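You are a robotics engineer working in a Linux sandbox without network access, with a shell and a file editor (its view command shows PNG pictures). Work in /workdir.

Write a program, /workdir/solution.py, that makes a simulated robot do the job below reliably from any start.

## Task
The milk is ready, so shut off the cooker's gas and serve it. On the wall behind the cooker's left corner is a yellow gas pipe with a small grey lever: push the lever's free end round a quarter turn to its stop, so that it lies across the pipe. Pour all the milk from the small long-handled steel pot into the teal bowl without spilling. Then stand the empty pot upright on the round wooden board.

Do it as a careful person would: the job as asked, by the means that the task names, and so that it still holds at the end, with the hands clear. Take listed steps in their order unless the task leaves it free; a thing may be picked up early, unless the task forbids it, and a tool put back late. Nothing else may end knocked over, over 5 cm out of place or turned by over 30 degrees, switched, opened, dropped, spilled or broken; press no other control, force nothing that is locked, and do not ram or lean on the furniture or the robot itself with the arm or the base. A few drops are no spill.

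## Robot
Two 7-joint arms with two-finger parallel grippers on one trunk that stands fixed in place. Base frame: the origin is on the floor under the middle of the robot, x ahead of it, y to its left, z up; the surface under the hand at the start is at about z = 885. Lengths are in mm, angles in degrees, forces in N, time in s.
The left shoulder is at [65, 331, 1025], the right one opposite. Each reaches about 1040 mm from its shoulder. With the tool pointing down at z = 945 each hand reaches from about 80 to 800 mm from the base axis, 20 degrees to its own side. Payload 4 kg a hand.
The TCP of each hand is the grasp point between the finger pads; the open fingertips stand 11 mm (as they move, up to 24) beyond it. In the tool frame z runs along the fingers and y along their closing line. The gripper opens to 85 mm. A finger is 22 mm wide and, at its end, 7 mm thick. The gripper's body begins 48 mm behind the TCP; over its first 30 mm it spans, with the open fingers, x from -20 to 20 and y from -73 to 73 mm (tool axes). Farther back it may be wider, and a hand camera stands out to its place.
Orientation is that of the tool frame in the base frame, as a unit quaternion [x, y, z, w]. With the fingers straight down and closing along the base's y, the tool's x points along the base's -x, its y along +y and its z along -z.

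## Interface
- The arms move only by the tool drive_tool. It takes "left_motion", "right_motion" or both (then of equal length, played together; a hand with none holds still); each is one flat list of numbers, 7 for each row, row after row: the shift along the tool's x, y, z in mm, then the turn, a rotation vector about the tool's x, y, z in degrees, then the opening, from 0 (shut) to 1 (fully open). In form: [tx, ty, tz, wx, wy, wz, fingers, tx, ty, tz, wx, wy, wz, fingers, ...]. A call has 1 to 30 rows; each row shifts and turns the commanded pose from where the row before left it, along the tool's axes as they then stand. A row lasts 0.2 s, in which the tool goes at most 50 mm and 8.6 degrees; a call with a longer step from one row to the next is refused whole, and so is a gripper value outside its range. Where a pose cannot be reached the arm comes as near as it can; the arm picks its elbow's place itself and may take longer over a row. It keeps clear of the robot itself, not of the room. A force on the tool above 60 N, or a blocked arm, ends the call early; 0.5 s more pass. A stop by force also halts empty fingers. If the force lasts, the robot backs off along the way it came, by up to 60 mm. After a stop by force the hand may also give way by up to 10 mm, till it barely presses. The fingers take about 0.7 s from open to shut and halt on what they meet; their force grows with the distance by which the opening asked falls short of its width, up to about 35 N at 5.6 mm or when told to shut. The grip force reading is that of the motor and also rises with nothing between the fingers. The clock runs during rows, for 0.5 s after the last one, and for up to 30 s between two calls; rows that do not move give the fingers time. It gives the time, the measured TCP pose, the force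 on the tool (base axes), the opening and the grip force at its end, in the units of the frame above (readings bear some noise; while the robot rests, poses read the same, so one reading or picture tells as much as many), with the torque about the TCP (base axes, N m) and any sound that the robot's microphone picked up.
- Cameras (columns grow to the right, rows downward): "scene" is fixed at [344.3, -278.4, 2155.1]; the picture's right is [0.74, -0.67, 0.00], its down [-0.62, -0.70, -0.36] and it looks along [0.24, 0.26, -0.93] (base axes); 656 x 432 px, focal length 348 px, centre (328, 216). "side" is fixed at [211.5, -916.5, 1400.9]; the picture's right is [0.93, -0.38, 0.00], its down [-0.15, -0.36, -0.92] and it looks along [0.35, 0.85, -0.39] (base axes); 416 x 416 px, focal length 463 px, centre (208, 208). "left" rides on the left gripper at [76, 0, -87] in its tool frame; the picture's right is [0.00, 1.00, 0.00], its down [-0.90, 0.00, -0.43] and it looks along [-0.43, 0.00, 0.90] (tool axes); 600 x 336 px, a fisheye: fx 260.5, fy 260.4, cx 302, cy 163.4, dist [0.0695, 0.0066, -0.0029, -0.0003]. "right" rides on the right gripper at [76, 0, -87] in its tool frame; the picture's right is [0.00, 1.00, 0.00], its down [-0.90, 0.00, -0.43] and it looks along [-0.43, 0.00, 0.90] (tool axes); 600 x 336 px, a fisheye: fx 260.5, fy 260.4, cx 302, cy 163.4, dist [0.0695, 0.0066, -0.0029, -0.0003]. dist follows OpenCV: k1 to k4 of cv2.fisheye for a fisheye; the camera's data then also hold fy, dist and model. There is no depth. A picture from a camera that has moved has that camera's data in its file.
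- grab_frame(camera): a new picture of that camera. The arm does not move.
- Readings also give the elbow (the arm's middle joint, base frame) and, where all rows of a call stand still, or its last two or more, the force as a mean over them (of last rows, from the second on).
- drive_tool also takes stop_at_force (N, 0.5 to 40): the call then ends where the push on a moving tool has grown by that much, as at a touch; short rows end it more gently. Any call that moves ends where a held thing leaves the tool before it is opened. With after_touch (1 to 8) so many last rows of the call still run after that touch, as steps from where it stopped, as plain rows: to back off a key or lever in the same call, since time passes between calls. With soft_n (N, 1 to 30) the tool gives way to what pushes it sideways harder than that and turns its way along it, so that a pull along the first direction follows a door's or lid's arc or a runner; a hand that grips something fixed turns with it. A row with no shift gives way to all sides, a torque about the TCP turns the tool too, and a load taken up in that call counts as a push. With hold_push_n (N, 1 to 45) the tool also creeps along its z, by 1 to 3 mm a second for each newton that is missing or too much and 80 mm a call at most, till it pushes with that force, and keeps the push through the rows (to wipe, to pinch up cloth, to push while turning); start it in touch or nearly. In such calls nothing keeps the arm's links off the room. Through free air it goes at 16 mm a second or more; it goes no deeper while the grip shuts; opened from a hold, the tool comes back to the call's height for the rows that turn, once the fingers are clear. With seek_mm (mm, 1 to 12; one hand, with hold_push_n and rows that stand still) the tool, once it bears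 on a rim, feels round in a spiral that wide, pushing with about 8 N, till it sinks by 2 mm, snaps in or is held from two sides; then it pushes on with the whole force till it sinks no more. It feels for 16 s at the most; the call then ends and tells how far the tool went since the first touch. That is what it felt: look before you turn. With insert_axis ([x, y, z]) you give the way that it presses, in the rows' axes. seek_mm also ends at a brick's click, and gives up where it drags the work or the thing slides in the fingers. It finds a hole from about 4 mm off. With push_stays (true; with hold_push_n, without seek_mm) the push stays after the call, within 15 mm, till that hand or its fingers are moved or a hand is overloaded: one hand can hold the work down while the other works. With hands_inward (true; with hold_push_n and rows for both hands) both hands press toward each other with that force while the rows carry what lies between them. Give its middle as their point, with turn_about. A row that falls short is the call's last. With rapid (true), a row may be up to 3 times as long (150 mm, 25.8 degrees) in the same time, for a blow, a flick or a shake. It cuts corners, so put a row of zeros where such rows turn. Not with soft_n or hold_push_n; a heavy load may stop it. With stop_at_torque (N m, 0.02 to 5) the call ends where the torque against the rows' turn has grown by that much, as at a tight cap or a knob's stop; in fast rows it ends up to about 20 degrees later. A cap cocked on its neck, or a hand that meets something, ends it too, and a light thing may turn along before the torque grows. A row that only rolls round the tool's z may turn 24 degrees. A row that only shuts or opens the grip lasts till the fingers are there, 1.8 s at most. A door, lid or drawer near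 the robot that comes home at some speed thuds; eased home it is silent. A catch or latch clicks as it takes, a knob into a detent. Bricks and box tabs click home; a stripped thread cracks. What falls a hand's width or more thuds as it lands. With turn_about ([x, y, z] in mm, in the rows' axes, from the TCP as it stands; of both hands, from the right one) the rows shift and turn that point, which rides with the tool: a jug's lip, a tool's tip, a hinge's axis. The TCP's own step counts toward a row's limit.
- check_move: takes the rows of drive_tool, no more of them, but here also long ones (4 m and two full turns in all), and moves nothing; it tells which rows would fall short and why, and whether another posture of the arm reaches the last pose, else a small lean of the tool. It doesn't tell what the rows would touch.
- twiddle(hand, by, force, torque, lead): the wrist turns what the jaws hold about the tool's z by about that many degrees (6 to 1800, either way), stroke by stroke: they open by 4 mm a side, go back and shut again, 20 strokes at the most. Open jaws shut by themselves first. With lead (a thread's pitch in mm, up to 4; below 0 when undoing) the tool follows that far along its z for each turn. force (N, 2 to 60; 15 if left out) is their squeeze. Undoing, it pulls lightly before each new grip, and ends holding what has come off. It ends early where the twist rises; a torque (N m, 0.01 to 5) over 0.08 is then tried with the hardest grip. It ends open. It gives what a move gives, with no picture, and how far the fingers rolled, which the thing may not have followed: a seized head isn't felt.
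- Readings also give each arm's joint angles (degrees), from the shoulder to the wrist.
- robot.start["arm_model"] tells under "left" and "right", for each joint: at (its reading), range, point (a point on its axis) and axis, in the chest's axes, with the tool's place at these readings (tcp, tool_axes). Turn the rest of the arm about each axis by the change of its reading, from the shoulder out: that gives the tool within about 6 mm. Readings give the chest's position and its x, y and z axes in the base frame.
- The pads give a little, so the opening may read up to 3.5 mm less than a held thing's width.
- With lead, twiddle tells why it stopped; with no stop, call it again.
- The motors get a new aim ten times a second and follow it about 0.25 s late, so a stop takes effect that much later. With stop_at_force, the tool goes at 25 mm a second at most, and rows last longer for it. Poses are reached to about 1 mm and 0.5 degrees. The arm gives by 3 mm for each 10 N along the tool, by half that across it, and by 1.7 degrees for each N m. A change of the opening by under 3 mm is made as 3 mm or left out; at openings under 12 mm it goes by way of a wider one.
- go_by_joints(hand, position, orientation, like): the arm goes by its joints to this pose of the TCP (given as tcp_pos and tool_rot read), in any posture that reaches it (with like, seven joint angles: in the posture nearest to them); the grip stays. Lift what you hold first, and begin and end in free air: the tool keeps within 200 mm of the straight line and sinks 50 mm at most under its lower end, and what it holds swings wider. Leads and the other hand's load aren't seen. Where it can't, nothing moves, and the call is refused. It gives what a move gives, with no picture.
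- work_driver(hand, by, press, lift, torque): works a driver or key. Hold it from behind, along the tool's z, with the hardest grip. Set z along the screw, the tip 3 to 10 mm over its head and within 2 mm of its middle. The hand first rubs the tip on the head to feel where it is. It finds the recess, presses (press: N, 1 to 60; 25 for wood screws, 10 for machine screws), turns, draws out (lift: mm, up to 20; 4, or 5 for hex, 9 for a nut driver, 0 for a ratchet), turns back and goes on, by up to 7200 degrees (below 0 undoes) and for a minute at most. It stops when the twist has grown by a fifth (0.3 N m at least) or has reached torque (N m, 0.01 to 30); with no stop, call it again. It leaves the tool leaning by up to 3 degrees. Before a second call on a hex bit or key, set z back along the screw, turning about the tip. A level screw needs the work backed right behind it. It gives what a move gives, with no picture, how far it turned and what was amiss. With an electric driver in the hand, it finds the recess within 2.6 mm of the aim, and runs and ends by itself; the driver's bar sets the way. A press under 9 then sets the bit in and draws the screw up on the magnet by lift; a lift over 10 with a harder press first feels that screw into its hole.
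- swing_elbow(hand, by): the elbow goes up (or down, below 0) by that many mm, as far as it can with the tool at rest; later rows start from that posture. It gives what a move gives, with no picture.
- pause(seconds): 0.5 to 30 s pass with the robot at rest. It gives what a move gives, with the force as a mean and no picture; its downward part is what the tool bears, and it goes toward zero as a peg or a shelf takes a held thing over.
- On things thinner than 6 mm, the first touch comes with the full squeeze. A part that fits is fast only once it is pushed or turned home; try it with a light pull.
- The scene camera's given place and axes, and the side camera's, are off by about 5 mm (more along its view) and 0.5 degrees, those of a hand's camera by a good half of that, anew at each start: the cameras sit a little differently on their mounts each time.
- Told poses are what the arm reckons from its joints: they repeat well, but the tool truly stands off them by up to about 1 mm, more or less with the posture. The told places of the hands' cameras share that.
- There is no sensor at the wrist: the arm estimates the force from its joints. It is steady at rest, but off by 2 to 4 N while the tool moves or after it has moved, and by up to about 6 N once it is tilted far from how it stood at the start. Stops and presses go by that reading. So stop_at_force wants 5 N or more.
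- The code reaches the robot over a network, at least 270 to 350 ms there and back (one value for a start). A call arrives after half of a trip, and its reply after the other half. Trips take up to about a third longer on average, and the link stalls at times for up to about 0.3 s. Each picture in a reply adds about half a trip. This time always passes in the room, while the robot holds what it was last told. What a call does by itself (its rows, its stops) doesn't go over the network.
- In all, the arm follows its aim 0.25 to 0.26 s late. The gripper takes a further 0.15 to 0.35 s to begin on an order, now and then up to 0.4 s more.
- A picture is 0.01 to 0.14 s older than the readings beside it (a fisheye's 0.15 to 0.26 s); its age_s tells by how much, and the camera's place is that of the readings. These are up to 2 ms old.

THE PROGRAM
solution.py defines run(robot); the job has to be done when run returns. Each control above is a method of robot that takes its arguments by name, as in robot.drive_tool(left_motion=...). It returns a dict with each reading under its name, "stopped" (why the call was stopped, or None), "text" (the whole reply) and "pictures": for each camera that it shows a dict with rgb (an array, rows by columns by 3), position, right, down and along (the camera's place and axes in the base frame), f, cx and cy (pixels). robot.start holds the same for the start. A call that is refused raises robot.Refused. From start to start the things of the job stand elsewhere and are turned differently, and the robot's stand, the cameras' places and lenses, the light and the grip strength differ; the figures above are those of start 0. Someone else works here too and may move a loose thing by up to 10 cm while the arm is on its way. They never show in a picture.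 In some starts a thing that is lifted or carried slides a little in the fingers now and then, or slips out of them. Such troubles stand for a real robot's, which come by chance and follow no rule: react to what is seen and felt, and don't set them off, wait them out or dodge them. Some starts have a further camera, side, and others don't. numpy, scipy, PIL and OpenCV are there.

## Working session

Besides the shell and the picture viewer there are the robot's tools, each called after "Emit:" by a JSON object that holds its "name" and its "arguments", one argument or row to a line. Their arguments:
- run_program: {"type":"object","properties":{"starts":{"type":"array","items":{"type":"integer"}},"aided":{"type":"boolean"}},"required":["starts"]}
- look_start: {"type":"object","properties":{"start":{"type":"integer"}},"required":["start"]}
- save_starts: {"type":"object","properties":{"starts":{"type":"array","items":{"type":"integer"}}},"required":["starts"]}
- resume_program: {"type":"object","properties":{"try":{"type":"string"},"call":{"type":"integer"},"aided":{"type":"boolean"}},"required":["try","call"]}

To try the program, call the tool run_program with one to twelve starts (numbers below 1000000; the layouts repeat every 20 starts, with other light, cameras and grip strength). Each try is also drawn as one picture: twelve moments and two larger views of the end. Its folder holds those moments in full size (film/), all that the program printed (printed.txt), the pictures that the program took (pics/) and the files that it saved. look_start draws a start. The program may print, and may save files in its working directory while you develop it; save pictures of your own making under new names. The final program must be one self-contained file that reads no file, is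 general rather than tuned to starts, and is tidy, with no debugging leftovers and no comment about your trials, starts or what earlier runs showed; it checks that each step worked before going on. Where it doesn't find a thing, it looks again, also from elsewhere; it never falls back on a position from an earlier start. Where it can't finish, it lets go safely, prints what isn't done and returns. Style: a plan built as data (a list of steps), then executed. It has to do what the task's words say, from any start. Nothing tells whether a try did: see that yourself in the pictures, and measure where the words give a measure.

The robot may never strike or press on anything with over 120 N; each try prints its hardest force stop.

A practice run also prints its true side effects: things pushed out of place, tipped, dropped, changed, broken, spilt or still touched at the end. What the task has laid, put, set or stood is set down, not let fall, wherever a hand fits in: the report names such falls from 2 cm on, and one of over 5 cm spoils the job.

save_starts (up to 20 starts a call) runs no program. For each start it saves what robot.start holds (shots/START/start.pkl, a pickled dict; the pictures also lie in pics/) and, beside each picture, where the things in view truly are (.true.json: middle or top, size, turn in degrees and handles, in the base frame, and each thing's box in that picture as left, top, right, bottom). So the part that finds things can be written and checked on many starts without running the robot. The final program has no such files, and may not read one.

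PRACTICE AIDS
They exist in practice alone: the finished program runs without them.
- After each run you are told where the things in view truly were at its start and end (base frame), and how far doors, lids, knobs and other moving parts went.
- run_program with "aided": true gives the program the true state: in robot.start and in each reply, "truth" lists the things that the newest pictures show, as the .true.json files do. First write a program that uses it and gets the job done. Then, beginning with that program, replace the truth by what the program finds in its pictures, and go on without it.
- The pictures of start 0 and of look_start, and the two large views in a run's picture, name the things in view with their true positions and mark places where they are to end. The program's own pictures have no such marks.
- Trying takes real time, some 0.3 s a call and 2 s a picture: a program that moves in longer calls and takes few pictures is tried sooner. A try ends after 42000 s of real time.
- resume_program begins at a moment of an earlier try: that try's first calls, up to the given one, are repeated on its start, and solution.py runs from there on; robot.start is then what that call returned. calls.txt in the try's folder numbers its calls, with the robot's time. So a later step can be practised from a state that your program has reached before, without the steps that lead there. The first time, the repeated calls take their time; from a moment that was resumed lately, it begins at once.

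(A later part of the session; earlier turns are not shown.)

```bash
cd /workdir; sed -n 1,420p solution.py
```

```text
"""Shut the cooker's gas valve, pour the milk into the teal bowl and stand the pot on the board.

The left hand pushes the lever; the right hand carries the pot by its rim. Lengths are in mm, angles in
degrees, and poses are 4 x 4 matrices in the robot's base frame unless a name says otherwise.
"""
from collections import namedtuple

import cv2
import numpy as np
from scipy import ndimage
from scipy.optimize import minimize
from scipy.spatial.transform import Rotation

X, Y, Z = np.eye(3)
RANDOM = np.random.default_rng(0)


class Trouble(Exception):
    """A step did not work."""


# ---------------------------------------------------------------- geometry

def shift(x=0.0, y=0.0, z=0.0):
    pose = np.eye(4)
    pose[:3, 3] = x, y, z
    return pose


def turn(axis, degrees):
    pose = np.eye(4)
    pose[:3, :3] = Rotation.from_rotvec(np.multiply(axis, degrees), degrees=True).as_matrix()
    return pose


def place(pose, points):
    return np.asarray(points, float) @ np.swapaxes(pose[..., :3, :3], -1, -2) + (
        pose[..., None, :3, 3] if np.ndim(points) > 1 else pose[..., :3, 3])


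def heading_of(pose):
    return np.degrees(np.arctan2(pose[1, 0] - pose[0, 1], pose[0, 0] + pose[1, 1]))


def tilt_of(pose):
    return np.degrees(np.arccos(np.clip(pose[2, 2], -1, 1)))


def upright(pose, z):
    return shift(*pose[:2, 3], z) @ turn(Z, heading_of(pose))


def apart(a, b):
    return np.linalg.norm(a[..., :3, 3] - b[..., :3, 3], axis=-1)


def pointing(heading, dip):
    """Tool whose fingers point along a heading and dip below level, with the camera on top."""
    return turn(Z, heading) @ turn(Y, dip + 90) @ turn(Z, 180)


def twist_between(a, b):
    return Rotation.from_matrix(np.swapaxes(a[..., :3, :3], -1, -2) @ b[..., :3, :3]).as_rotvec(degrees=True)


def blend(a, b, share):
    """The pose a share of the way from a to b; either may be a stack of poses."""
    pose = a + (b - a) * share
    pose[..., :3, :3] = a[..., :3, :3] @ Rotation.from_rotvec(twist_between(a, b) * share, degrees=True).as_matrix()
    return pose


def steps_between(a, b, step, swing):
    angle = np.linalg.norm(twist_between(a, b), axis=-1).max()
    return max(1, int(np.ceil(max(apart(a, b).max() / step, angle / swing))))


def ring(radius, z, count):
    angles = np.linspace(0, 2 * np.pi, count, endpoint=False)
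    return np.column_stack([radius * np.cos(angles), radius * np.sin(angles), np.full(count, z)])


def distances(a, b):
    square = (a * a).sum(-1)[..., None] + (b * b).sum(-1)[..., None, :] - 2 * a @ np.swapaxes(b, -1, -2)
    return np.sqrt(np.maximum(square, 0))


class Box:
    def __init__(self, low, high, frame=np.eye(4)):
        self.half = np.subtract(high, low) / 2
        self.inverse = np.linalg.inv(frame @ shift(*(low + self.half)))

    def distance(self, points):
        excess = np.abs(place(self.inverse, points)) - self.half
        return np.linalg.norm(np.maximum(excess, 0), axis=-1) + np.minimum(excess.max(-1), 0)


class Post:
    """An upright cylinder that stands on the x-y plane."""

    def __init__(self, centre, radius, top):
        self.centre, self.radius, self.top = np.array(centre[:2]), radius, top

    def distance(self, points):
        out = np.linalg.norm(points[..., :2] - self.centre, axis=-1) - self.radius
        over = np.maximum(points[..., 2] - self.top, -points[..., 2])
        return np.hypot(np.maximum(out, 0), np.maximum(over, 0)) + np.minimum(np.maximum(out, over), 0)


# ---------------------------------------------------------------- shapes of the things

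COUNTER_Z, GRATE_Z = 890.0, 915.0
BOWL_RADIUS, BOWL_TOP = 72.5, COUNTER_Z + 63
BOARD_RADIUS, BOARD_TOP = 80.0, COUNTER_Z + 16

# The pot's frame lies in the middle of its foot, with x along the handles.
POT_RADIUS, POT_HEIGHT = 52.0, 65.0
HANDLE_Z, HANDLE_WIDTH, HANDLE_END = 54.0, 55.0, 86.0
POT_HULL = np.vstack([ring(POT_RADIUS, 0, 12), ring(POT_RADIUS, POT_HEIGHT, 12),
                      [[x * HANDLE_END, y * HANDLE_WIDTH / 2, HANDLE_Z] for x in (-1, 1) for y in (-1, 1)]])
POT_PARTS = [Post((0, 0), POT_RADIUS, POT_HEIGHT),
             Box((-HANDLE_END, -HANDLE_WIDTH / 2, HANDLE_Z - 3), (HANDLE_END, HANDLE_WIDTH / 2, HANDLE_Z + 3))]

# The valve's frame lies on its pivot, with x into the wall; the lever shuts from up (0) toward -y (90).
LEVER_X, LEVER_WIDTH, LEVER_LENGTH = -24.0, 14.0, 65.0

# The kitchen's frame lies on the floor under the middle of the cooker's grates, with x toward the wall.
VALVE_IN_KITCHEN = shift(276, 415, 1020)
DOOR_IN_KITCHEN = shift(268, 546, 0) @ turn(Z, 6)


def furniture(kitchen):
    fixed = [((290, -1600, 0), (700, 527, 2600)),          # wall
             ((-295, -1600, 0), (290, 407, COUNTER_Z)),    # counter
             ((-348, -278, 0), (290, 285, GRATE_Z)),       # cooker with its knobs and rail
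             ((240, -278, 0), (290, 285, 945)),            # its back ledge
             ((-138, 37, 900), (-88, 217, 1093)),          # kettle's spout and handle
             ((-130, -850, 890), (210, -640, 1010)),       # room for the basket
             ((-143, -1300, 1000), (290, -753, 2600)),     # boiler
             ((-2000, -1600, 0), (290, -708, COUNTER_Z)),  # side counter
             ((-2000, -1600, 0), (290, -1000, 1000)),      # room for the things on it
             ((-2000, -2000, 0), (290, -1180, 2600)),      # side wall with the tap
             ((-2000, 1100, 0), (700, 2000, 2600)),        # chairs and the other door leaf
             ((-2000, -2000, 2250), (700, 2000, 2600))]    # ceiling
    door = [((-697, -22, 0), (0, 22, 2100)), ((-680, -85, 900), (-505, 85, 960)), ((-665, -70, 960), (-635, 70, 1110))]
    kettle = Post(place(kitchen, np.array([-113, 148, 0])), 82, 1025)
    return [Box(*box, kitchen) for box in fixed] + [Box(*box, kitchen @ DOOR_IN_KITCHEN) for box in door] + [kettle]


def bottles(kitchen, board):
    """The room behind the board, where the bottles stand."""
    front = np.clip(place(np.linalg.inv(kitchen), board)[0] + 110, 50, 250)
    return Box((front, -700, COUNTER_Z), (290, -445, 1125), kitchen)


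# ---------------------------------------------------------------- arm model and path planning

TRUNK = [Box((-95, -470, 600), (160, 470, 742)), Box((-100, -42, 740), (-15, 42, 1500)),
         Box((-95, -125, 1400), (105, 125, 1620))]
SHOULDERS = [Post((60, 330), 55, 1075), Post((60, -330), 55, 1075)]

# Balls that cover the arm: (share of the link, radius), and for the hand (x, y, z, radius) in the tool's frame.
UPPER_ARM = np.array([[0.3, 55], [0.45, 52], [0.6, 52], [0.73, 55], [0.86, 62], [1.0, 72]])
FOREARM = np.array([[0.2, 60], [0.4, 50], [0.6, 48], [0.8, 54], [1.0, 60]])
HAND = np.array([[0, 0, -250, 50], [0, 0, -200, 48], [0, 0, -155, 48], [0, 0, -110, 46], [58, -25, -165, 28],
                 [58, 25, -165, 28], [76, 0, -92, 30], [-50, 0, -105, 28], [0, -45, -68, 30], [0, 45, -68, 30],
                 [0, -40, -30, 20], [0, 40, -30, 20], [0, 0, -5, 14]], float)
JOINT_WEIGHT = np.array([1, 1.3, 0.9, 1, 0.6, 0.6, 0.35])
JOINT_SPARE = np.array([42, 35, 42, 20, 42, 25, 42])
LONGEST_LEG = 22.0  # go_by_joints keeps to the posture asked for only over short legs


class Arm:
    """Kinematics of one arm, for stacks of postures."""

    def __init__(self, start, side):
        model = start["arm_model"][side]
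        chest, chest_axes = np.array(start["chest position"]), np.array(start["chest axes"])
        self.rest = np.array(model["at"])
        self.low, self.high = np.array(model["range"]).T
        self.points = chest + np.array(model["point"]) @ chest_axes
        self.axes = np.array(model["axis"]) @ chest_axes
        self.axes /= np.linalg.norm(self.axes, axis=1, keepdims=True)
        self.tool = shift(*(chest + np.array(model["tcp"]) @ chest_axes))
        self.tool[:3, :3] = Rotation.from_matrix((np.array(model["tool_axes"]) @ chest_axes).T).as_matrix()

    def chain(self, q):
        """Points and axes of the joints, and the tool's pose."""
        q = np.atleast_2d(q)
        moved, points, axes = np.tile(np.eye(4), (len(q), 1, 1)), [], []
        for angle, point, axis in zip(np.radians(q - self.rest).T[..., None, None], self.points, self.axes):
            points.append(place(moved, point))
            axes.append(moved[:, :3, :3] @ axis)
            cross = np.cross(np.eye(3), axis)
            spin = np.eye(3) + np.sin(angle) * cross + (1 - np.cos(angle)) * (cross @ cross)
            moved[:, :3, :3] = moved[:, :3, :3] @ spin
            moved[:, :3, 3] = points[-1] - moved[:, :3, :3] @ point
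        return np.stack(points, 1), np.stack(axes, 1), moved @ self.tool

    def solve(self, pose, q, rounds):
        """Least-motion inverse kinematics from the postures q, and which of them arrived."""
        for _ in range(rounds):
            points, axes, tool = self.chain(q)
            spin = Rotation.from_matrix(pose[..., :3, :3] @ tool[:, :3, :3].transpose(0, 2, 1)).as_rotvec()
            miss = np.hstack([pose[..., :3, 3] - tool[:, :3, 3], 200 * spin])
            jacobian = np.concatenate([np.cross(axes, tool[:, None, :3, 3] - points), 200 * axes], 2)
            damped = jacobian.transpose(0, 2, 1) @ jacobian + 100 * np.eye(6)
            step = (jacobian @ np.linalg.solve(damped, miss[..., None]))[..., 0]
            step *= np.minimum(1, 0.4 / (np.abs(step).max(1, keepdims=True) + 1e-9))
            q = np.clip(q + np.degrees(step), self.low + 4, self.high - 4)
        return q, np.linalg.norm(miss, axis=1) < 1.5

    def balls(self, q, hand=HAND):
        points, _, tool = self.chain(q)
        shoulder, elbow, wrist = points[:, 1:2], points[:, 3:4], points[:, 5:6]
        centres = [shoulder + (elbow - shoulder) * UPPER_ARM[:, :1], elbow + (wrist - elbow) * FOREARM[:, :1],
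                   place(tool, hand[:, :3])]
        return np.concatenate(centres, 1), np.r_[UPPER_ARM[:, 1], FOREARM[:, 1], hand[:, 3]]


def joint_line(a, b, step=2.0):
    return np.linspace(a, b, int(np.abs(b - a).max() / step) + 2)


class Planner:
    """Keeps one arm, and what it carries, clear of the room and of the rest of the robot."""

    def __init__(self, arm, obstacles, other_arm, load=()):
        self.arm, self.obstacles, self.other_arm = arm, obstacles + TRUNK, other_arm
        self.hand = np.vstack([HAND] + [[*point, 0] for point in load])

    def gaps(self, q):
        """Free room round each ball of each posture."""
        centres, radii = self.arm.balls(q, self.hand)
        upper, hand = len(UPPER_ARM) - 1, len(UPPER_ARM) + len(FOREARM) + 1
        gap = np.min([thing.distance(centres) for thing in self.obstacles], 0)
        gap = np.minimum(gap, (distances(centres, self.other_arm[0]) - self.other_arm[1]).min(-1))
        for shoulder in SHOULDERS:
            gap[:, upper:] = np.minimum(gap[:, upper:], shoulder.distance(centres[:, upper:]))
        to_upper_arm = distances(centres[:, hand:], centres[:, :upper]) - radii[:upper]
        gap[:, hand:] = np.minimum(gap[:, hand:], to_upper_arm.min(-1))
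        return gap - radii

    def clearance(self, q):
        return self.gaps(q).min(1)

    def rehearse(self, q, ways):
        """Follow each way (a list of poses) from its posture as drive_tool would: its cost and last posture.

        A way may start in a tight place, as long as it gets no tighter."""
        ways, last, first_gaps = np.asarray(ways), self.arm.chain(q)[2], self.gaps(q)
        arrived, tightest, spare, motion = True, np.inf, np.inf, 0
        for pose in np.swapaxes(ways, 0, 1):
            count = steps_between(last, pose, 30, 7)
            for k in range(1, count + 1):
                before = q
                q, there = self.arm.solve(blend(last, pose, k / count), q, 4)
                arrived = arrived & there
                tightest = np.minimum(tightest, self.gaps(q))
                spare = np.minimum(spare, np.minimum(q - self.arm.low, self.arm.high - q))
                motion = motion + np.abs(q - before).max(1)
            last = pose
        is_load = np.arange(tightest.shape[1]) >= len(UPPER_ARM) + len(FOREARM) + len(HAND)
        cost = (np.maximum(np.where(is_load, 30, 75) - tightest, 0) ** 2).sum(1) / 10
        cost += (np.maximum(JOINT_SPARE - spare, 0) ** 2).sum(1) / 3
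        safe = arrived & (tightest > np.minimum(np.where(is_load, -8, 3), first_gaps - 3)).all(1)
        return np.where(safe, cost + motion, np.inf), q

    def ease(self, q):
        """Postures that swing the elbow step by step toward more room, while the tool stays where it is."""
        pose, path = self.arm.chain(q)[2][0], [q]
        for _ in range(16):
            near = self.arm.solve(pose, np.vstack([path[-1], path[-1] + RANDOM.uniform(-8, 8, (30, 7))]), 10)[0]
            cost, near = self.rehearse(near, [[pose]])
            if cost.min() >= cost[0] - 20:
                break
            path.append(near[cost.argmin()])
        return path[1:]

    def entries(self, way, now):
        """The best few postures from which to follow a way: their costs, and the first and last postures."""
        q, arrived = self.arm.solve(way[0], RANDOM.uniform(self.arm.low, self.arm.high, (200, 7)) * 0.8, 50)
        q = q[arrived & (self.clearance(q) > 0)]
        if not len(q):
            return []
        q = q[np.unique(np.round(q[:, :3] / 12), axis=0, return_index=True)[1]]
        cost, last = self.rehearse(q, [way])
        cost += 0.4 * np.linalg.norm((q - now) * JOINT_WEIGHT, axis=1)
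        return [(cost[k], q[k], last[k]) for k in np.argsort(cost)[:16] if np.isfinite(cost[k])]

    def crowding(self, q, comfort):
        probes = np.atleast_2d(q)[:, None] + np.vstack([np.zeros(7), 0.2 * np.eye(7)])
        crowd = (np.maximum(comfort - self.gaps(probes.reshape(-1, 7)), 0) ** 3).sum(1).reshape(-1, 8) / 400
        return crowd[:, 0].sum(), (crowd[:, 1:] - crowd[:, :1]) / 0.2

    def escape(self, q, wanted=45.0):
        """A nearby posture that has backed straight away from whatever is close."""
        for _ in range(40):
            if self.clearance(q)[0] >= wanted:
                break
            slope = self.crowding(q, wanted + 10)[1][0] / JOINT_WEIGHT ** 2
            q = np.clip(q - 0.5 * slope / np.abs(slope).max(), self.arm.low + 1, self.arm.high - 1)
        return q

    def search(self, a, b, margin):
        """A free path of postures from a to b, by two random trees that grow toward each other."""
        def free_part(p, q):
            line = joint_line(p, q)
            return line[:np.argmin(np.r_[self.clearance(line) >= margin, False])]

        def grow(tree, goal, reach):
            branch = min(tree, key=lambda path: np.sum(((path[-1] - goal) * JOINT_WEIGHT) ** 2))
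            onward = goal - branch[-1]
            part = free_part(branch[-1], branch[-1] + onward * min(1, reach / (np.abs(onward).max() + 1e-9)))
            if len(part) > 1:
                tree.append(branch + [part[-1]])
            return tree[-1][-1]

        trees = [[a]], [[b]]
        for k in range(3000):
            new = grow(trees[k % 2], RANDOM.uniform(self.arm.low + 15, self.arm.high - 15), 40)
            if np.allclose(grow(trees[1 - k % 2], new, 400), new):
                break
        else:
            raise Trouble("there is no free way for the arm")
        path = trees[0][-1] + trees[1][-1][-2::-1]
        for _ in range(80):
            path = np.vstack([joint_line(p, q, 6)[:-1] for p, q in zip(path, path[1:])] + [b])
            i, j = np.sort(RANDOM.choice(len(path), 2, replace=False))
            part = free_part(path[i], path[j])
            if len(part) and np.allclose(part[-1], path[j]):
                path = np.vstack([path[:i + 1], path[j:]])
        return path

    def relax(self, path, count=36):
        """Pull a path taut while pushing it away from obstacles."""
        run = np.r_[0, np.cumsum(np.linalg.norm(np.diff(path, axis=0) * JOINT_WEIGHT, axis=1))]
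        even = np.column_stack([np.interp(np.linspace(0, run[-1], count), run, joint) for joint in path.T])

        def cost(inner):
            crowd, slope = self.crowding(inner.reshape(-1, 7), 75)
            step = np.diff(np.vstack([path[0], inner.reshape(-1, 7), path[-1]]), axis=0) * JOINT_WEIGHT
            return crowd + 2 * (step ** 2).sum(), (slope + 4 * (step[:-1] - step[1:]) * JOINT_WEIGHT).ravel()

        bounds = list(zip(self.arm.low + 4, self.arm.high - 4)) * (count - 2)
        best = minimize(cost, even[1:-1].ravel(), jac=True, method="L-BFGS-B", bounds=bounds, options={"maxiter": 80})
        return np.vstack([path[0], best.x.reshape(-1, 7), path[-1]])

    def corners(self, path):
        """The postures of a path that join it in short legs and keep its clearance."""
        path = np.vstack([joint_line(p, q, 4)[:-1] for p, q in zip(path, path[1:])] + [path[-1]])
        gap, found, i = self.clearance(path), [], 0
        while i < len(path) - 1:
            for j in range(len(path) - 1, i, -1):
                short = np.abs(path[j] - path[i]).max() <= LONGEST_LEG
                if short and self.clearance(joint_line(path[i], path[j])).min() > min(gap[i:j + 1].min(), 55) - 4:
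                    break
            found.append(path[j])
            i = j
        return found

    def route(self, a, b):
        """Postures that lead from a to b."""
        def worst(path):
            return min(self.clearance(joint_line(p, q)).min() for p, q in zip(path, path[1:]))

        if worst([a, b]) >= min(50, self.clearance(np.array([a, b])).min() - 1):
            return self.corners([a, b])
        ends = np.array([self.escape(a), self.escape(b)])
        rough = self.search(*ends, min(28, self.clearance(ends).min() - 2))
        return self.corners([a, *max(self.relax(rough), rough, key=worst), b])


# ---------------------------------------------------------------- seeing

class View:
    """A picture together with the camera that took it."""

    def __init__(self, picture, correction=np.eye(4)):
        self.rgb = np.asarray(picture["rgb"], np.float32)
        self.position = place(correction, picture["position"])
        self.axes = np.array([picture["right"], picture["down"], picture["along"]]) @ correction[:3, :3].T
        self.focus = np.array([picture["f"], picture.get("fy", picture["f"])])
        self.centre = np.array([picture["cx"], picture["cy"]])
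        self.bend = picture["dist"] if picture.get("model") == "fisheye" else None
        self.fields = {}

    def project(self, points):
        local = (points - self.position) @ self.axes.T
        if self.bend is None:
            return self.centre + self.focus * local[..., :2] / np.maximum(local[..., 2:], 1)
        aside = np.linalg.norm(local[..., :2], axis=-1, keepdims=True) + 1e-9
        angle = np.minimum(np.arctan2(aside, local[..., 2:]), 2)
        return self.centre + self.focus * local[..., :2] / aside * angle * np.polyval([*self.bend[::-1], 1], angle ** 2)

    def pixel_size(self, point):
        return np.linalg.norm(point - self.position) / self.focus[0]

    def line_field(self, blur, pale):
        """How clearly, and along which doubled angle, a line or edge runs at each pixel."""
        if (blur, pale) not in self.fields:
            shade = cv2.GaussianBlur(np.log(self.rgb + 25), (0, 0), 0.6)
            dx, dy = (cv2.Sobel(shade, -1, *order) / 8 for order in ((1, 0), (0, 1)))
            field = np.dstack([(dy * dy - dx * dx).mean(2), (-2 * dx * dy).mean(2)])
            field /= np.linalg.norm(field, axis=2, keepdims=True) + 0.04 ** 2
            if pale:
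                grey = self.rgb.mean(2)
                field[ndimage.binary_dilation(grey < 0.18 * np.percentile(grey, 80), iterations=2)] = 0
            self.fields[blur, pale] = cv2.GaussianBlur(field, (0, 0), blur)
        return self.fields[blur, pale]

    def on_lines(self, poses, lines, blur, pale=False):
        """For each pose, how well the model's strokes lie on lines of the picture (0 to 1).

        For a pale thing, the edges of black things such as grates and fingers don't count."""
        first, second = (self.project(place(poses, lines[:, end])) for end in (0, 1))
        along, found = second - first, sample(self.line_field(blur, pale), (first + second) / 2)
        x, y = along[..., 0], along[..., 1]
        agreement = (found[..., 0] * (x * x - y * y) + found[..., 1] * 2 * x * y) / (x * x + y * y + 1e-9)
        return np.nan_to_num(agreement).mean(-1)
```

```bash
cd /workdir; sed -n 420,800p solution.py
```

```text
        return np.nan_to_num(agreement).mean(-1)

    def in_colour(self, poses, hull, colour, reach):
        """For each pose, the share of the model's outline that bounds a patch of its colour."""
        pixels, outward = self.project(place(poses, hull)), ring(1, 0, 36)[:, :2]
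        outline = np.take_along_axis(pixels, (pixels @ outward.T).argmax(1)[..., None], 1)
        if (colour, reach) not in self.fields:
            self.fields[colour, reach] = cv2.GaussianBlur(colour(self.rgb), (0, 0), reach * 0.7)
        inside, outside = (sample(self.fields[colour, reach], outline + side * reach * outward) for side in (-1, 1))
        return (2 * np.nan_to_num(inside - outside) - 0.6).clip(0, 1).mean(-1)


def sample(image, pixels):
    pixels = np.clip(pixels, -9, 9999).astype(np.float32)
    return cv2.remap(image, pixels, None, cv2.INTER_LINEAR, borderValue=(np.nan,) * 4)


def strokes(*paths, step=5.0):
    """Short pieces of the lines that join the points of each path."""
    pieces = []
    for path in paths:
        for a, b in zip(path, path[1:]):
            points = np.linspace(a, b, int(np.ceil(np.linalg.norm(np.subtract(b, a)) / step)) + 1)
            pieces += zip(points, points[1:])
    return np.array(pieces)


def circle(radius, z, count=90):
    points = ring(radius, z, count)
    return [*points, points[0]]


def mirrored(model, *axes):
    for axis in axes:
        model = np.concatenate([model, model * (1 - 2 * axis)])
    return model


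def nudges(amounts):
    """Poses from rows of three shifts and three turns."""
    poses = np.tile(np.eye(4), (len(amounts), 1, 1))
    poses[:, :3, 3], poses[:, :3, :3] = amounts[:, :3], Rotation.from_rotvec(amounts[:, 3:], degrees=True).as_matrix()
    return poses


def refine(score, guess, spread, count=150, rounds=6):
    """The pose near a guess that scores best, and its score, by sampling ever closer round the best samples."""
    random, amounts = np.random.default_rng(0), np.zeros((1, 6))
    fresh = random.normal(size=(3 * count, 6)) * spread
    for _ in range(rounds):
        amounts = np.vstack([amounts[:3], fresh])
        scores = score(guess @ nudges(amounts))
        amounts = amounts[np.argsort(-scores)[:count // 10]]
        scatter = random.normal(size=(count, len(amounts))) @ (amounts - amounts.mean(0))
        fresh = amounts[:8].mean(0) + scatter * (1.5 / len(amounts)) ** 0.5
    return guess @ nudges(amounts[:1])[0], scores.max()


def sweep(score, frame, x=0, y=0, z=0, heading=0):
    """The pose that scores best on a grid in a frame."""
    x, y, z, heading = (axis.ravel() for axis in np.meshgrid(x, y, z, heading))
    poses = frame @ nudges(np.column_stack([x, y, z, 0 * x, 0 * x, heading]))
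    return poses[np.concatenate([score(poses[k:k + 2000]) for k in range(0, len(poses), 2000)]).argmax()]


# ---------------------------------------------------------------- finding the things

def teal(rgb):
    return np.clip((rgb[..., 1:].min(-1) - rgb[..., 0]) / (rgb.sum(-1) + 30) / 0.12, 0, 1)


def wood(rgb):
    """Warmth on a log scale, so that its steps do not depend on the light; strong yellow does not count."""
    red, blue = rgb[..., 0], rgb[..., 2]
    return np.log2(np.maximum(np.where(blue > 0.35 * red, red - blue, 0), 5) + 20)


def yellow(rgb):
    return np.clip(((rgb[..., 1] - rgb[..., 2]) / (rgb[..., 0] + 15) - 0.25) / 0.2, 0, 1)


PAD_LINES = mirrored(np.vstack([
    strokes(*[[(11, y, -26.3), (11, y, 7.8)] for y in (44.5, 49.7)], step=3.5),
    strokes(*[[(11, 45.5, z), (11, 48.7, z)] for z in (-26.3, 7.8)], step=0.9),
    strokes([(11, 41.6, 7.8), (-7.6, 41.6, 7.8), (-7.6, 41.6, -26.3)])]), Y)
GRATE_LINES = mirrored(strokes(
    [(6, 20, 888), (224, 20, 888), (224, 250, 888), (6, 250, 888), (6, 20, 888)],
    [(6, 135, 910), (70, 135, 910)], [(160, 135, 910), (224, 135, 910)],
    [(115, 20, 910), (115, 90, 910)], [(115, 180, 910), (115, 250, 910)], step=18), X, Y)
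POT_LINES = np.vstack([strokes(circle(50.7, POT_HEIGHT)), mirrored(strokes(
    *[[(48, y, HANDLE_Z), (78, y, HANDLE_Z)] for y in (22, 27.6)],
    *[[(x, 0, HANDLE_Z), (x, 20, HANDLE_Z)] for x in (80.2, 85.8)]), X, Y)])
LEVER_LINES = mirrored(strokes(
    *[[(x, 0, LEVER_LENGTH), (x, LEVER_WIDTH / 2, LEVER_LENGTH), (x, LEVER_WIDTH / 2, -6), (x, 0, -6)]
      for x in (LEVER_X - 3, LEVER_X + 3.5)], step=3), Y)
PIPE_HULL = np.vstack([ring(8, z, 36) + 11 * X for z in (-128, 51)])

Dish = namedtuple("Dish", "name profile colour least_score")
BOWL = Dish("bowl", ((BOWL_RADIUS, BOWL_TOP), (66, 925), (55, 903), (38, COUNTER_Z)), teal, 0.28)
BOARD = Dish("board", ((BOARD_RADIUS, BOARD_TOP), (BOARD_RADIUS, COUNTER_Z)), wood, 0.55)


def find_camera_mount(view, tool):
    """Where a hand's camera truly sits in the tool's frame, judged by the open finger pads that it sees."""
    pads, _ = refine(lambda poses: view.on_lines(poses, PAD_LINES, 2.5), tool, [3, 3, 4, 0, 0, 0], 300, 10)
    pads, score = refine(lambda poses: view.on_lines(poses, PAD_LINES, 1.0), pads, [1, 1, 1, 0, 0, 0], 300, 10)
    return place(np.linalg.inv(pads if score > 0.45 else tool), view.position)


def find_kitchen(view, near=None, height_doubt=0.0):
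    """The kitchen's frame from the cooker's grates, or None."""
    size = view.pixel_size(np.array([600, 0, GRATE_Z]))
    if near is None:
        near = sweep(lambda poses: view.on_lines(poses, GRATE_LINES[::3], 10 / size), np.eye(4),
                     x=np.arange(350, 900, 14), y=np.arange(-400, 450, 14), heading=np.arange(-16, 17, 4))
    for blur, spread in (7 / size, [9, 9, height_doubt, 0, 0, 1.5]), (1.3, [2, 2, height_doubt / 2, 0, 0, 0.4]):
        near, score = refine(lambda poses: view.on_lines(poses, GRATE_LINES, blur), near, spread)
    return near if score > 0.3 else None


def find_lever(view, valve):
    """The lever's angle, or None."""
    angles = np.arange(-10, 101, 0.5)
    scores = view.on_lines(valve @ nudges(np.outer(angles, [0, 0, 0, 1, 0, 0])), LEVER_LINES, 1.5)
    return angles[scores.argmax()] if scores.max() > 0.15 else None


def find_valve(view, near):
    """The valve's frame from its pipe and lever, or None."""
    span = np.arange(-80, 81, 4)
    near = sweep(lambda poses: view.in_colour(poses, PIPE_HULL, yellow, 4), near, y=span, z=span)
    near, _ = refine(lambda poses: view.in_colour(poses, PIPE_HULL, yellow, 3), near, [4, 3, 4, 0, 0, 0])
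    angle = find_lever(view, near)
    if angle is None:
        return None
    lever = place(turn(X, angle), LEVER_LINES)
    near, score = refine(lambda poses: view.in_colour(poses, PIPE_HULL, yellow, 1.5) + view.on_lines(poses, lever, 1.5),
                         near, [2, 1.5, 2, 0, 0, 0])
    return near if score > 0.7 else None


def find_dish(dish, hand, scene, kitchen, expected):
    """The floor point under the bowl or board, or None. Where little shows, that has to fit the expected place."""
    hull = np.vstack([ring(radius, z, 72) for radius, z in dish.profile])

    def roughly(poses):
        return hand.in_colour(poses, hull[::3], dish.colour, 6) + scene.in_colour(poses, hull[::3], dish.colour, 3)

    def closer(view, guess):
        return refine(lambda poses: view.in_colour(poses, hull, dish.colour, 2.5), guess, [4, 4, 0, 0, 0, 0], 100, 5)

    near = sweep(roughly, kitchen, x=np.arange(-290, 250, 8), y=np.arange(-900, -250, 8))
    (by_hand, hand_score), (by_scene, scene_score) = closer(hand, near), closer(scene, near)
    unexpected = expected is None or apart(near, shift(*expected)) > 120
    if hand_score + scene_score > dish.least_score * (1.6 if unexpected else 1):
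        return (by_hand if hand_score > 0.2 else by_scene)[:3, 3]
    if expected is not None and closer(hand, shift(*expected))[1] > 0.12:
        return expected
    return None


def shows_milk(view, bowl):
    """Whether milk covers the bowl's floor; None if the floor is hidden or seen from too low."""
    def colours(radii, z):
        return np.nan_to_num(sample(view.rgb, view.project(bowl + [ring(radius, z, 36) for radius in radii])))

    floor, wall = colours([20], COUNTER_Z + 18), colours(range(52, 84, 4), BOWL_TOP - 3)
    sight, on_wall = view.position - bowl - COUNTER_Z * Z, teal(wall) > 0.9
    bare, ringed = (teal(floor) > 0.9).mean(), on_wall.any(0).mean()
    if np.hypot(*sight[:2]) > sight[2]:
        return None
    if bare > 0.8:
        return False
    return True if bare < 0.2 and ringed > 0.7 and np.median(floor) > 1.5 * np.median(wall[on_wall]) else None


def find_pot(views, near, reach):
    """The pose of the pot, standing or leaning within reach of a place at about its height, and its score."""
    rim, lines = near @ shift(z=POT_HEIGHT), POT_LINES - POT_HEIGHT * Z

    def score(poses, tolerance, every=1):
        blurs = [max(1.3, tolerance / view.pixel_size(rim[:3, 3])) for view in views]
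        return np.mean([view.on_lines(poses, lines[::every], blur, pale=True) for view, blur in zip(views, blurs)], 0)

    def facing(poses):
        """A rim seen edge-on would fit any straight line."""
        sight = np.array([view.position - poses[:, :3, 3] for view in views])
        return np.clip(4 * (sight * poses[:, :3, 2]).sum(-1) / np.linalg.norm(sight, axis=-1) - 1.4, 0, 1).min(0)

    def standing(guess):
        guess, _ = refine(lambda poses: score(poses, 2), guess, [3, 3, 0, 0, 0, 4])
        return refine(lambda poses: score(poses, 0), guess, [1, 1, 0, 0, 0, 1.5])

    def leaning(guess):
        for tolerance, spread in (4, [6, 6, 10, 10, 10, 8]), (2, [2, 2, 4, 5, 5, 3]), (0, [1, 1, 2, 2, 2, 1.5]):
            guess, fit = refine(lambda poses: score(poses, tolerance) * facing(poses), guess, spread, 200, 8)
        return guess, (fit - 0.08) * (abs(guess[2, 3] - rim[2, 3]) < 35)

    thirds = np.array_split(np.arange(-reach, reach + 1, 6), 3)
    guesses = [sweep(lambda poses: score(poses, 3, every=2), rim, x=x, y=y, heading=np.arange(-90, 90, 9))
               for x in thirds for y in thirds]
    found = sorted(map(standing, [rim, *guesses]), key=lambda option: -option[1])
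    if found[0][1] < 0.34:
        found += [leaning(guess) for guess, _ in found[:6]]
    pot, fit = max(found, key=lambda option: option[1])
    return pot @ shift(z=-POT_HEIGHT), fit


def find_hold(view, tool, last):
    """How the pot lies in the fingers now, as the tool's pose in the pot's frame, or None.

    Its wall stays between the pads, so from the last hold it can only sink, run along its rim and turn."""
    def score(holds, blur):
        change = apart(holds, last) + np.linalg.norm(twist_between(last, holds) * [1, 0.3, 1], axis=-1)
        return view.on_lines(tool @ np.linalg.inv(holds), POT_LINES, blur) - 0.0015 * change

    runs = np.array([shift(z=sunk) @ turn(Z, along) for sunk in range(-12, 25, 3) for along in range(-12, 13, 3)])
    holds = (runs[:, None] @ last @ [turn(Y, turned) for turned in range(-24, 25, 3)]).reshape(-1, 4, 4)
    hold, fit = max((refine(lambda holds: score(holds, 2), guess, [1.5, 1.5, 1.5, 2, 2, 2], 150, 7)
                     for guess in [last, *holds[np.argsort(-score(holds, 4))[:3]]]), key=lambda option: option[1])
    return hold if fit > 0.25 else None


# ---------------------------------------------------------------- the robot

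class Body:
    """Moves the robot, takes its pictures and keeps its latest readings."""

    def __init__(self, robot):
        self.robot, self.readings = robot, robot.start
        self.arms = {side: Arm(robot.start, side) for side in ("left", "right")}
        self.opening = {side: 1.0 for side in self.arms}
        self.mounts = {side: find_camera_mount(View(robot.start["pictures"][side]), self.tool(side))
                       for side in self.arms}
        self.scene_correction = np.eye(4)

    def call(self, control, **arguments):
        """Use one of the robot's controls; tells why it was stopped, if it was."""
        try:
            self.readings = {**self.readings, **getattr(self.robot, control)(**arguments)}
        except self.robot.Refused as refusal:
            raise Trouble(f"{control} was refused: {refusal}") from None
        return self.readings["stopped"]

    def read(self, side, name):
        return np.array(self.readings[f"{side}_{name}"])

    def joints(self, side):
        return self.read(side, "joint angles")

    def tool(self, side):
        pose = shift(*self.read(side, "tcp_pos"))
        pose[:3, :3] = Rotation.from_quat(self.read(side, "tool_rot")).as_matrix()
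        return pose

    def look(self, camera):
        self.call("grab_frame", camera=camera)
        picture = self.readings["pictures"][camera]
        if camera == "scene":
            return View(picture, self.scene_correction)
        return View(picture, shift(*(place(self.tool(camera), self.mounts[camera]) - picture["position"])))

    def planner(self, side, obstacles, load=()):
        other = "left" if side == "right" else "right"
        centres, radii = self.arms[other].balls(self.joints(other))
        return Planner(self.arms[side], obstacles, (centres[0], radii), load)

    def assume(self, side, pose, posture):
        """Go through the joints to a nearby posture with the tool at a pose; true if the arm took that posture."""
        if self.call("go_by_joints", hand=side, position=pose[:3, 3].tolist(), like=posture.tolist(),
                     orientation=Rotation.from_matrix(pose[:3, :3]).as_quat().tolist()):
            raise Trouble(f"the {side} arm was stopped on its way")
        return np.abs(self.joints(side) - posture).max() <= 12

    def travel(self, side, posture, obstacles):
        """Take the empty hand to a posture through the joints, planning anew where the arm strays from the way."""
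        planner = self.planner(side, obstacles)
        for _ in range(5):
            route = planner.route(self.joints(side), posture)
            if all(self.assume(side, planner.arm.chain(corner)[2][0], corner) for corner in route):
                self.call("pause", seconds=0.5)
                return
        raise Trouble(f"the {side} arm does not keep to its way")

    def drive(self, side, poses, start=None, **options):
        """Pass through the poses, one a row; tells why the move was stopped, if it was.

        The rows count from the arm's last aim: where the hand lags behind that, give it as the start."""
        poses = [self.tool(side) if start is None else start, *poses]
        rows = [[*place(np.linalg.inv(a), b[:3, 3]), *twist_between(a, b), self.opening[side]]
                for a, b in zip(poses, poses[1:])]
        stopped = self.call("drive_tool", **{f"{side}_motion": np.ravel(rows).tolist()}, **options)
        return stopped

    def follow(self, side, poses):
        """Pass through the poses in free air."""
        if self.drive(side, poses):
            raise Trouble(f"the {side} arm was stopped: {self.readings['stopped']}")
        if apart(self.tool(side), poses[-1]) > 12:
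            raise Trouble(f"the {side} arm fell short")

    def glide(self, side, goal, step=18.0, swing=4.0):
        """Go straight to a pose, starting and ending gently."""
        start = self.tool(side)
        count = steps_between(start, goal, step, swing) + 1
        calls = -(-count // 30)
        shares = (1 - np.cos(np.linspace(0, np.pi, -(-count // calls) + 1)[1:])) / 2
        for call in range(calls):
            self.follow(side, [blend(start, goal, (call + share) / calls) for share in shares])

    def feel(self, side, goal, force, step):
        """Creep toward a nearby pose; true if a touch ended the move."""
        start = self.tool(side)
        count = min(30, steps_between(start, goal, step, 1.0))
        return bool(self.drive(side, [blend(start, goal, k / count) for k in range(1, count + 1)], stop_at_force=force))

    def press(self, side, direction, force):
        """Push along a direction with a steady force for five seconds."""
        tool = self.tool(side)
        self.drive(side, [tool] * 25, hold_push_n=force, insert_axis=(direction @ tool[:3, :3]).tolist())

    def back_off(self, side, goal):
        """Leave a push for a nearby pose; the first moves may only take up what the arm has given."""
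        for _ in range(5):
            self.drive(side, [blend(self.tool(side), goal, k / 4) for k in (1, 2, 3, 4)])
            if apart(self.tool(side), goal) < 3:
                return
        raise Trouble(f"the {side} hand does not come free")

    def grip(self, side, opening):
        self.opening[side] = opening
        self.drive(side, [self.tool(side)] * 3)


# ---------------------------------------------------------------- poses for the lever and the pot

# The left hand is rolled a little, so that the same corner of its shut fingers bears on the lever up to the stop.
PUSHERS = [pointing(16, 22) @ turn(Z, 18), pointing(22, 28) @ turn(Z, 22)]
FINGER_CORNER = np.array([-13.4, 12.5, 11.5])
VALVE_LOOKOUT = shift(-110, -25, 35)
LEVER_SHUT = 87.5
SEEN_AT_STOP, FELT_AT_STOP = 89.0, 92.0  # the fingers give, so the angle that they feel runs ahead

CARRY_Z = GRATE_Z + 60
HALF_OPEN, DRAW_BACK = 0.45, 110.0
LOOKOUT_IN_KITCHEN = shift(-170, -290, 1150) @ pointing(0, 45)
LOOKOUT_OVER_BOWL = shift(-40, 10, 1090) @ pointing(0, 65)

# A slow trickle runs down the pot's wall, so the pot is tipped briskly and low. Its lip starts far enough in from
# the bowl's rim (LIP_INSETS, by tilt) for its foot to be over the bowl too, and draws back as the stream grows.
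POUR_TILTS = np.r_[0, 2, 6, 11, np.arange(17, 109, 6.5), 111, 112]
LIP_INSETS = {48: 78.0, 74: 52.0}
RIM_GAP, EMPTY_TILT = 10.0, 104.0

# The hand takes the pot's rim on one side; the milk leaves between the other side and the far handle.
Grasp = namedtuple("Grasp", "hold spout")
USUAL_GRASPS, STEEP_GRASPS = (
    [Grasp(turn(Z, flip + side * 20) @ shift(-4, -side * 50, 57) @ pointing(0, dip), flip + side * 65)
     for flip in (0, 180) for side in (-1, 1) for dip in dips] for dips in ((40, 55), (68, 82)))


def behind_lever(valve, hand, angle, gap=0.0):
    """Tool pose in which the shut fingertips lie a gap behind the lever's free end."""
    touch = place(turn(X, angle), np.array([LEVER_X, LEVER_WIDTH / 2 + gap, LEVER_LENGTH - 10]))
    return valve @ shift(*touch) @ hand @ shift(*-FINGER_CORNER)


def lever_way(valve, angle):
    """The direction in which the lever's free end moves at an angle."""
    return -(valve @ turn(X, angle))[:3, 1]


def pots_apart(a, b):
    """How far any part of the pot moves from one pose to the other."""
    return np.linalg.norm(place(a, POT_HULL) - place(b, POT_HULL), axis=-1).max(-1)


def tipped(spout, tilt):
    """Pose of the pot that pours along x into a bowl at the origin, as low as clears the bowl's rim."""
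    inset = np.interp(tilt, list(LIP_INSETS), list(LIP_INSETS.values()))
    pot = shift(inset - BOWL_RADIUS, 0, BOWL_TOP) @ turn(Y, tilt) @ shift(-POT_RADIUS, 0, -POT_HEIGHT) @ turn(Z, -spout)
```

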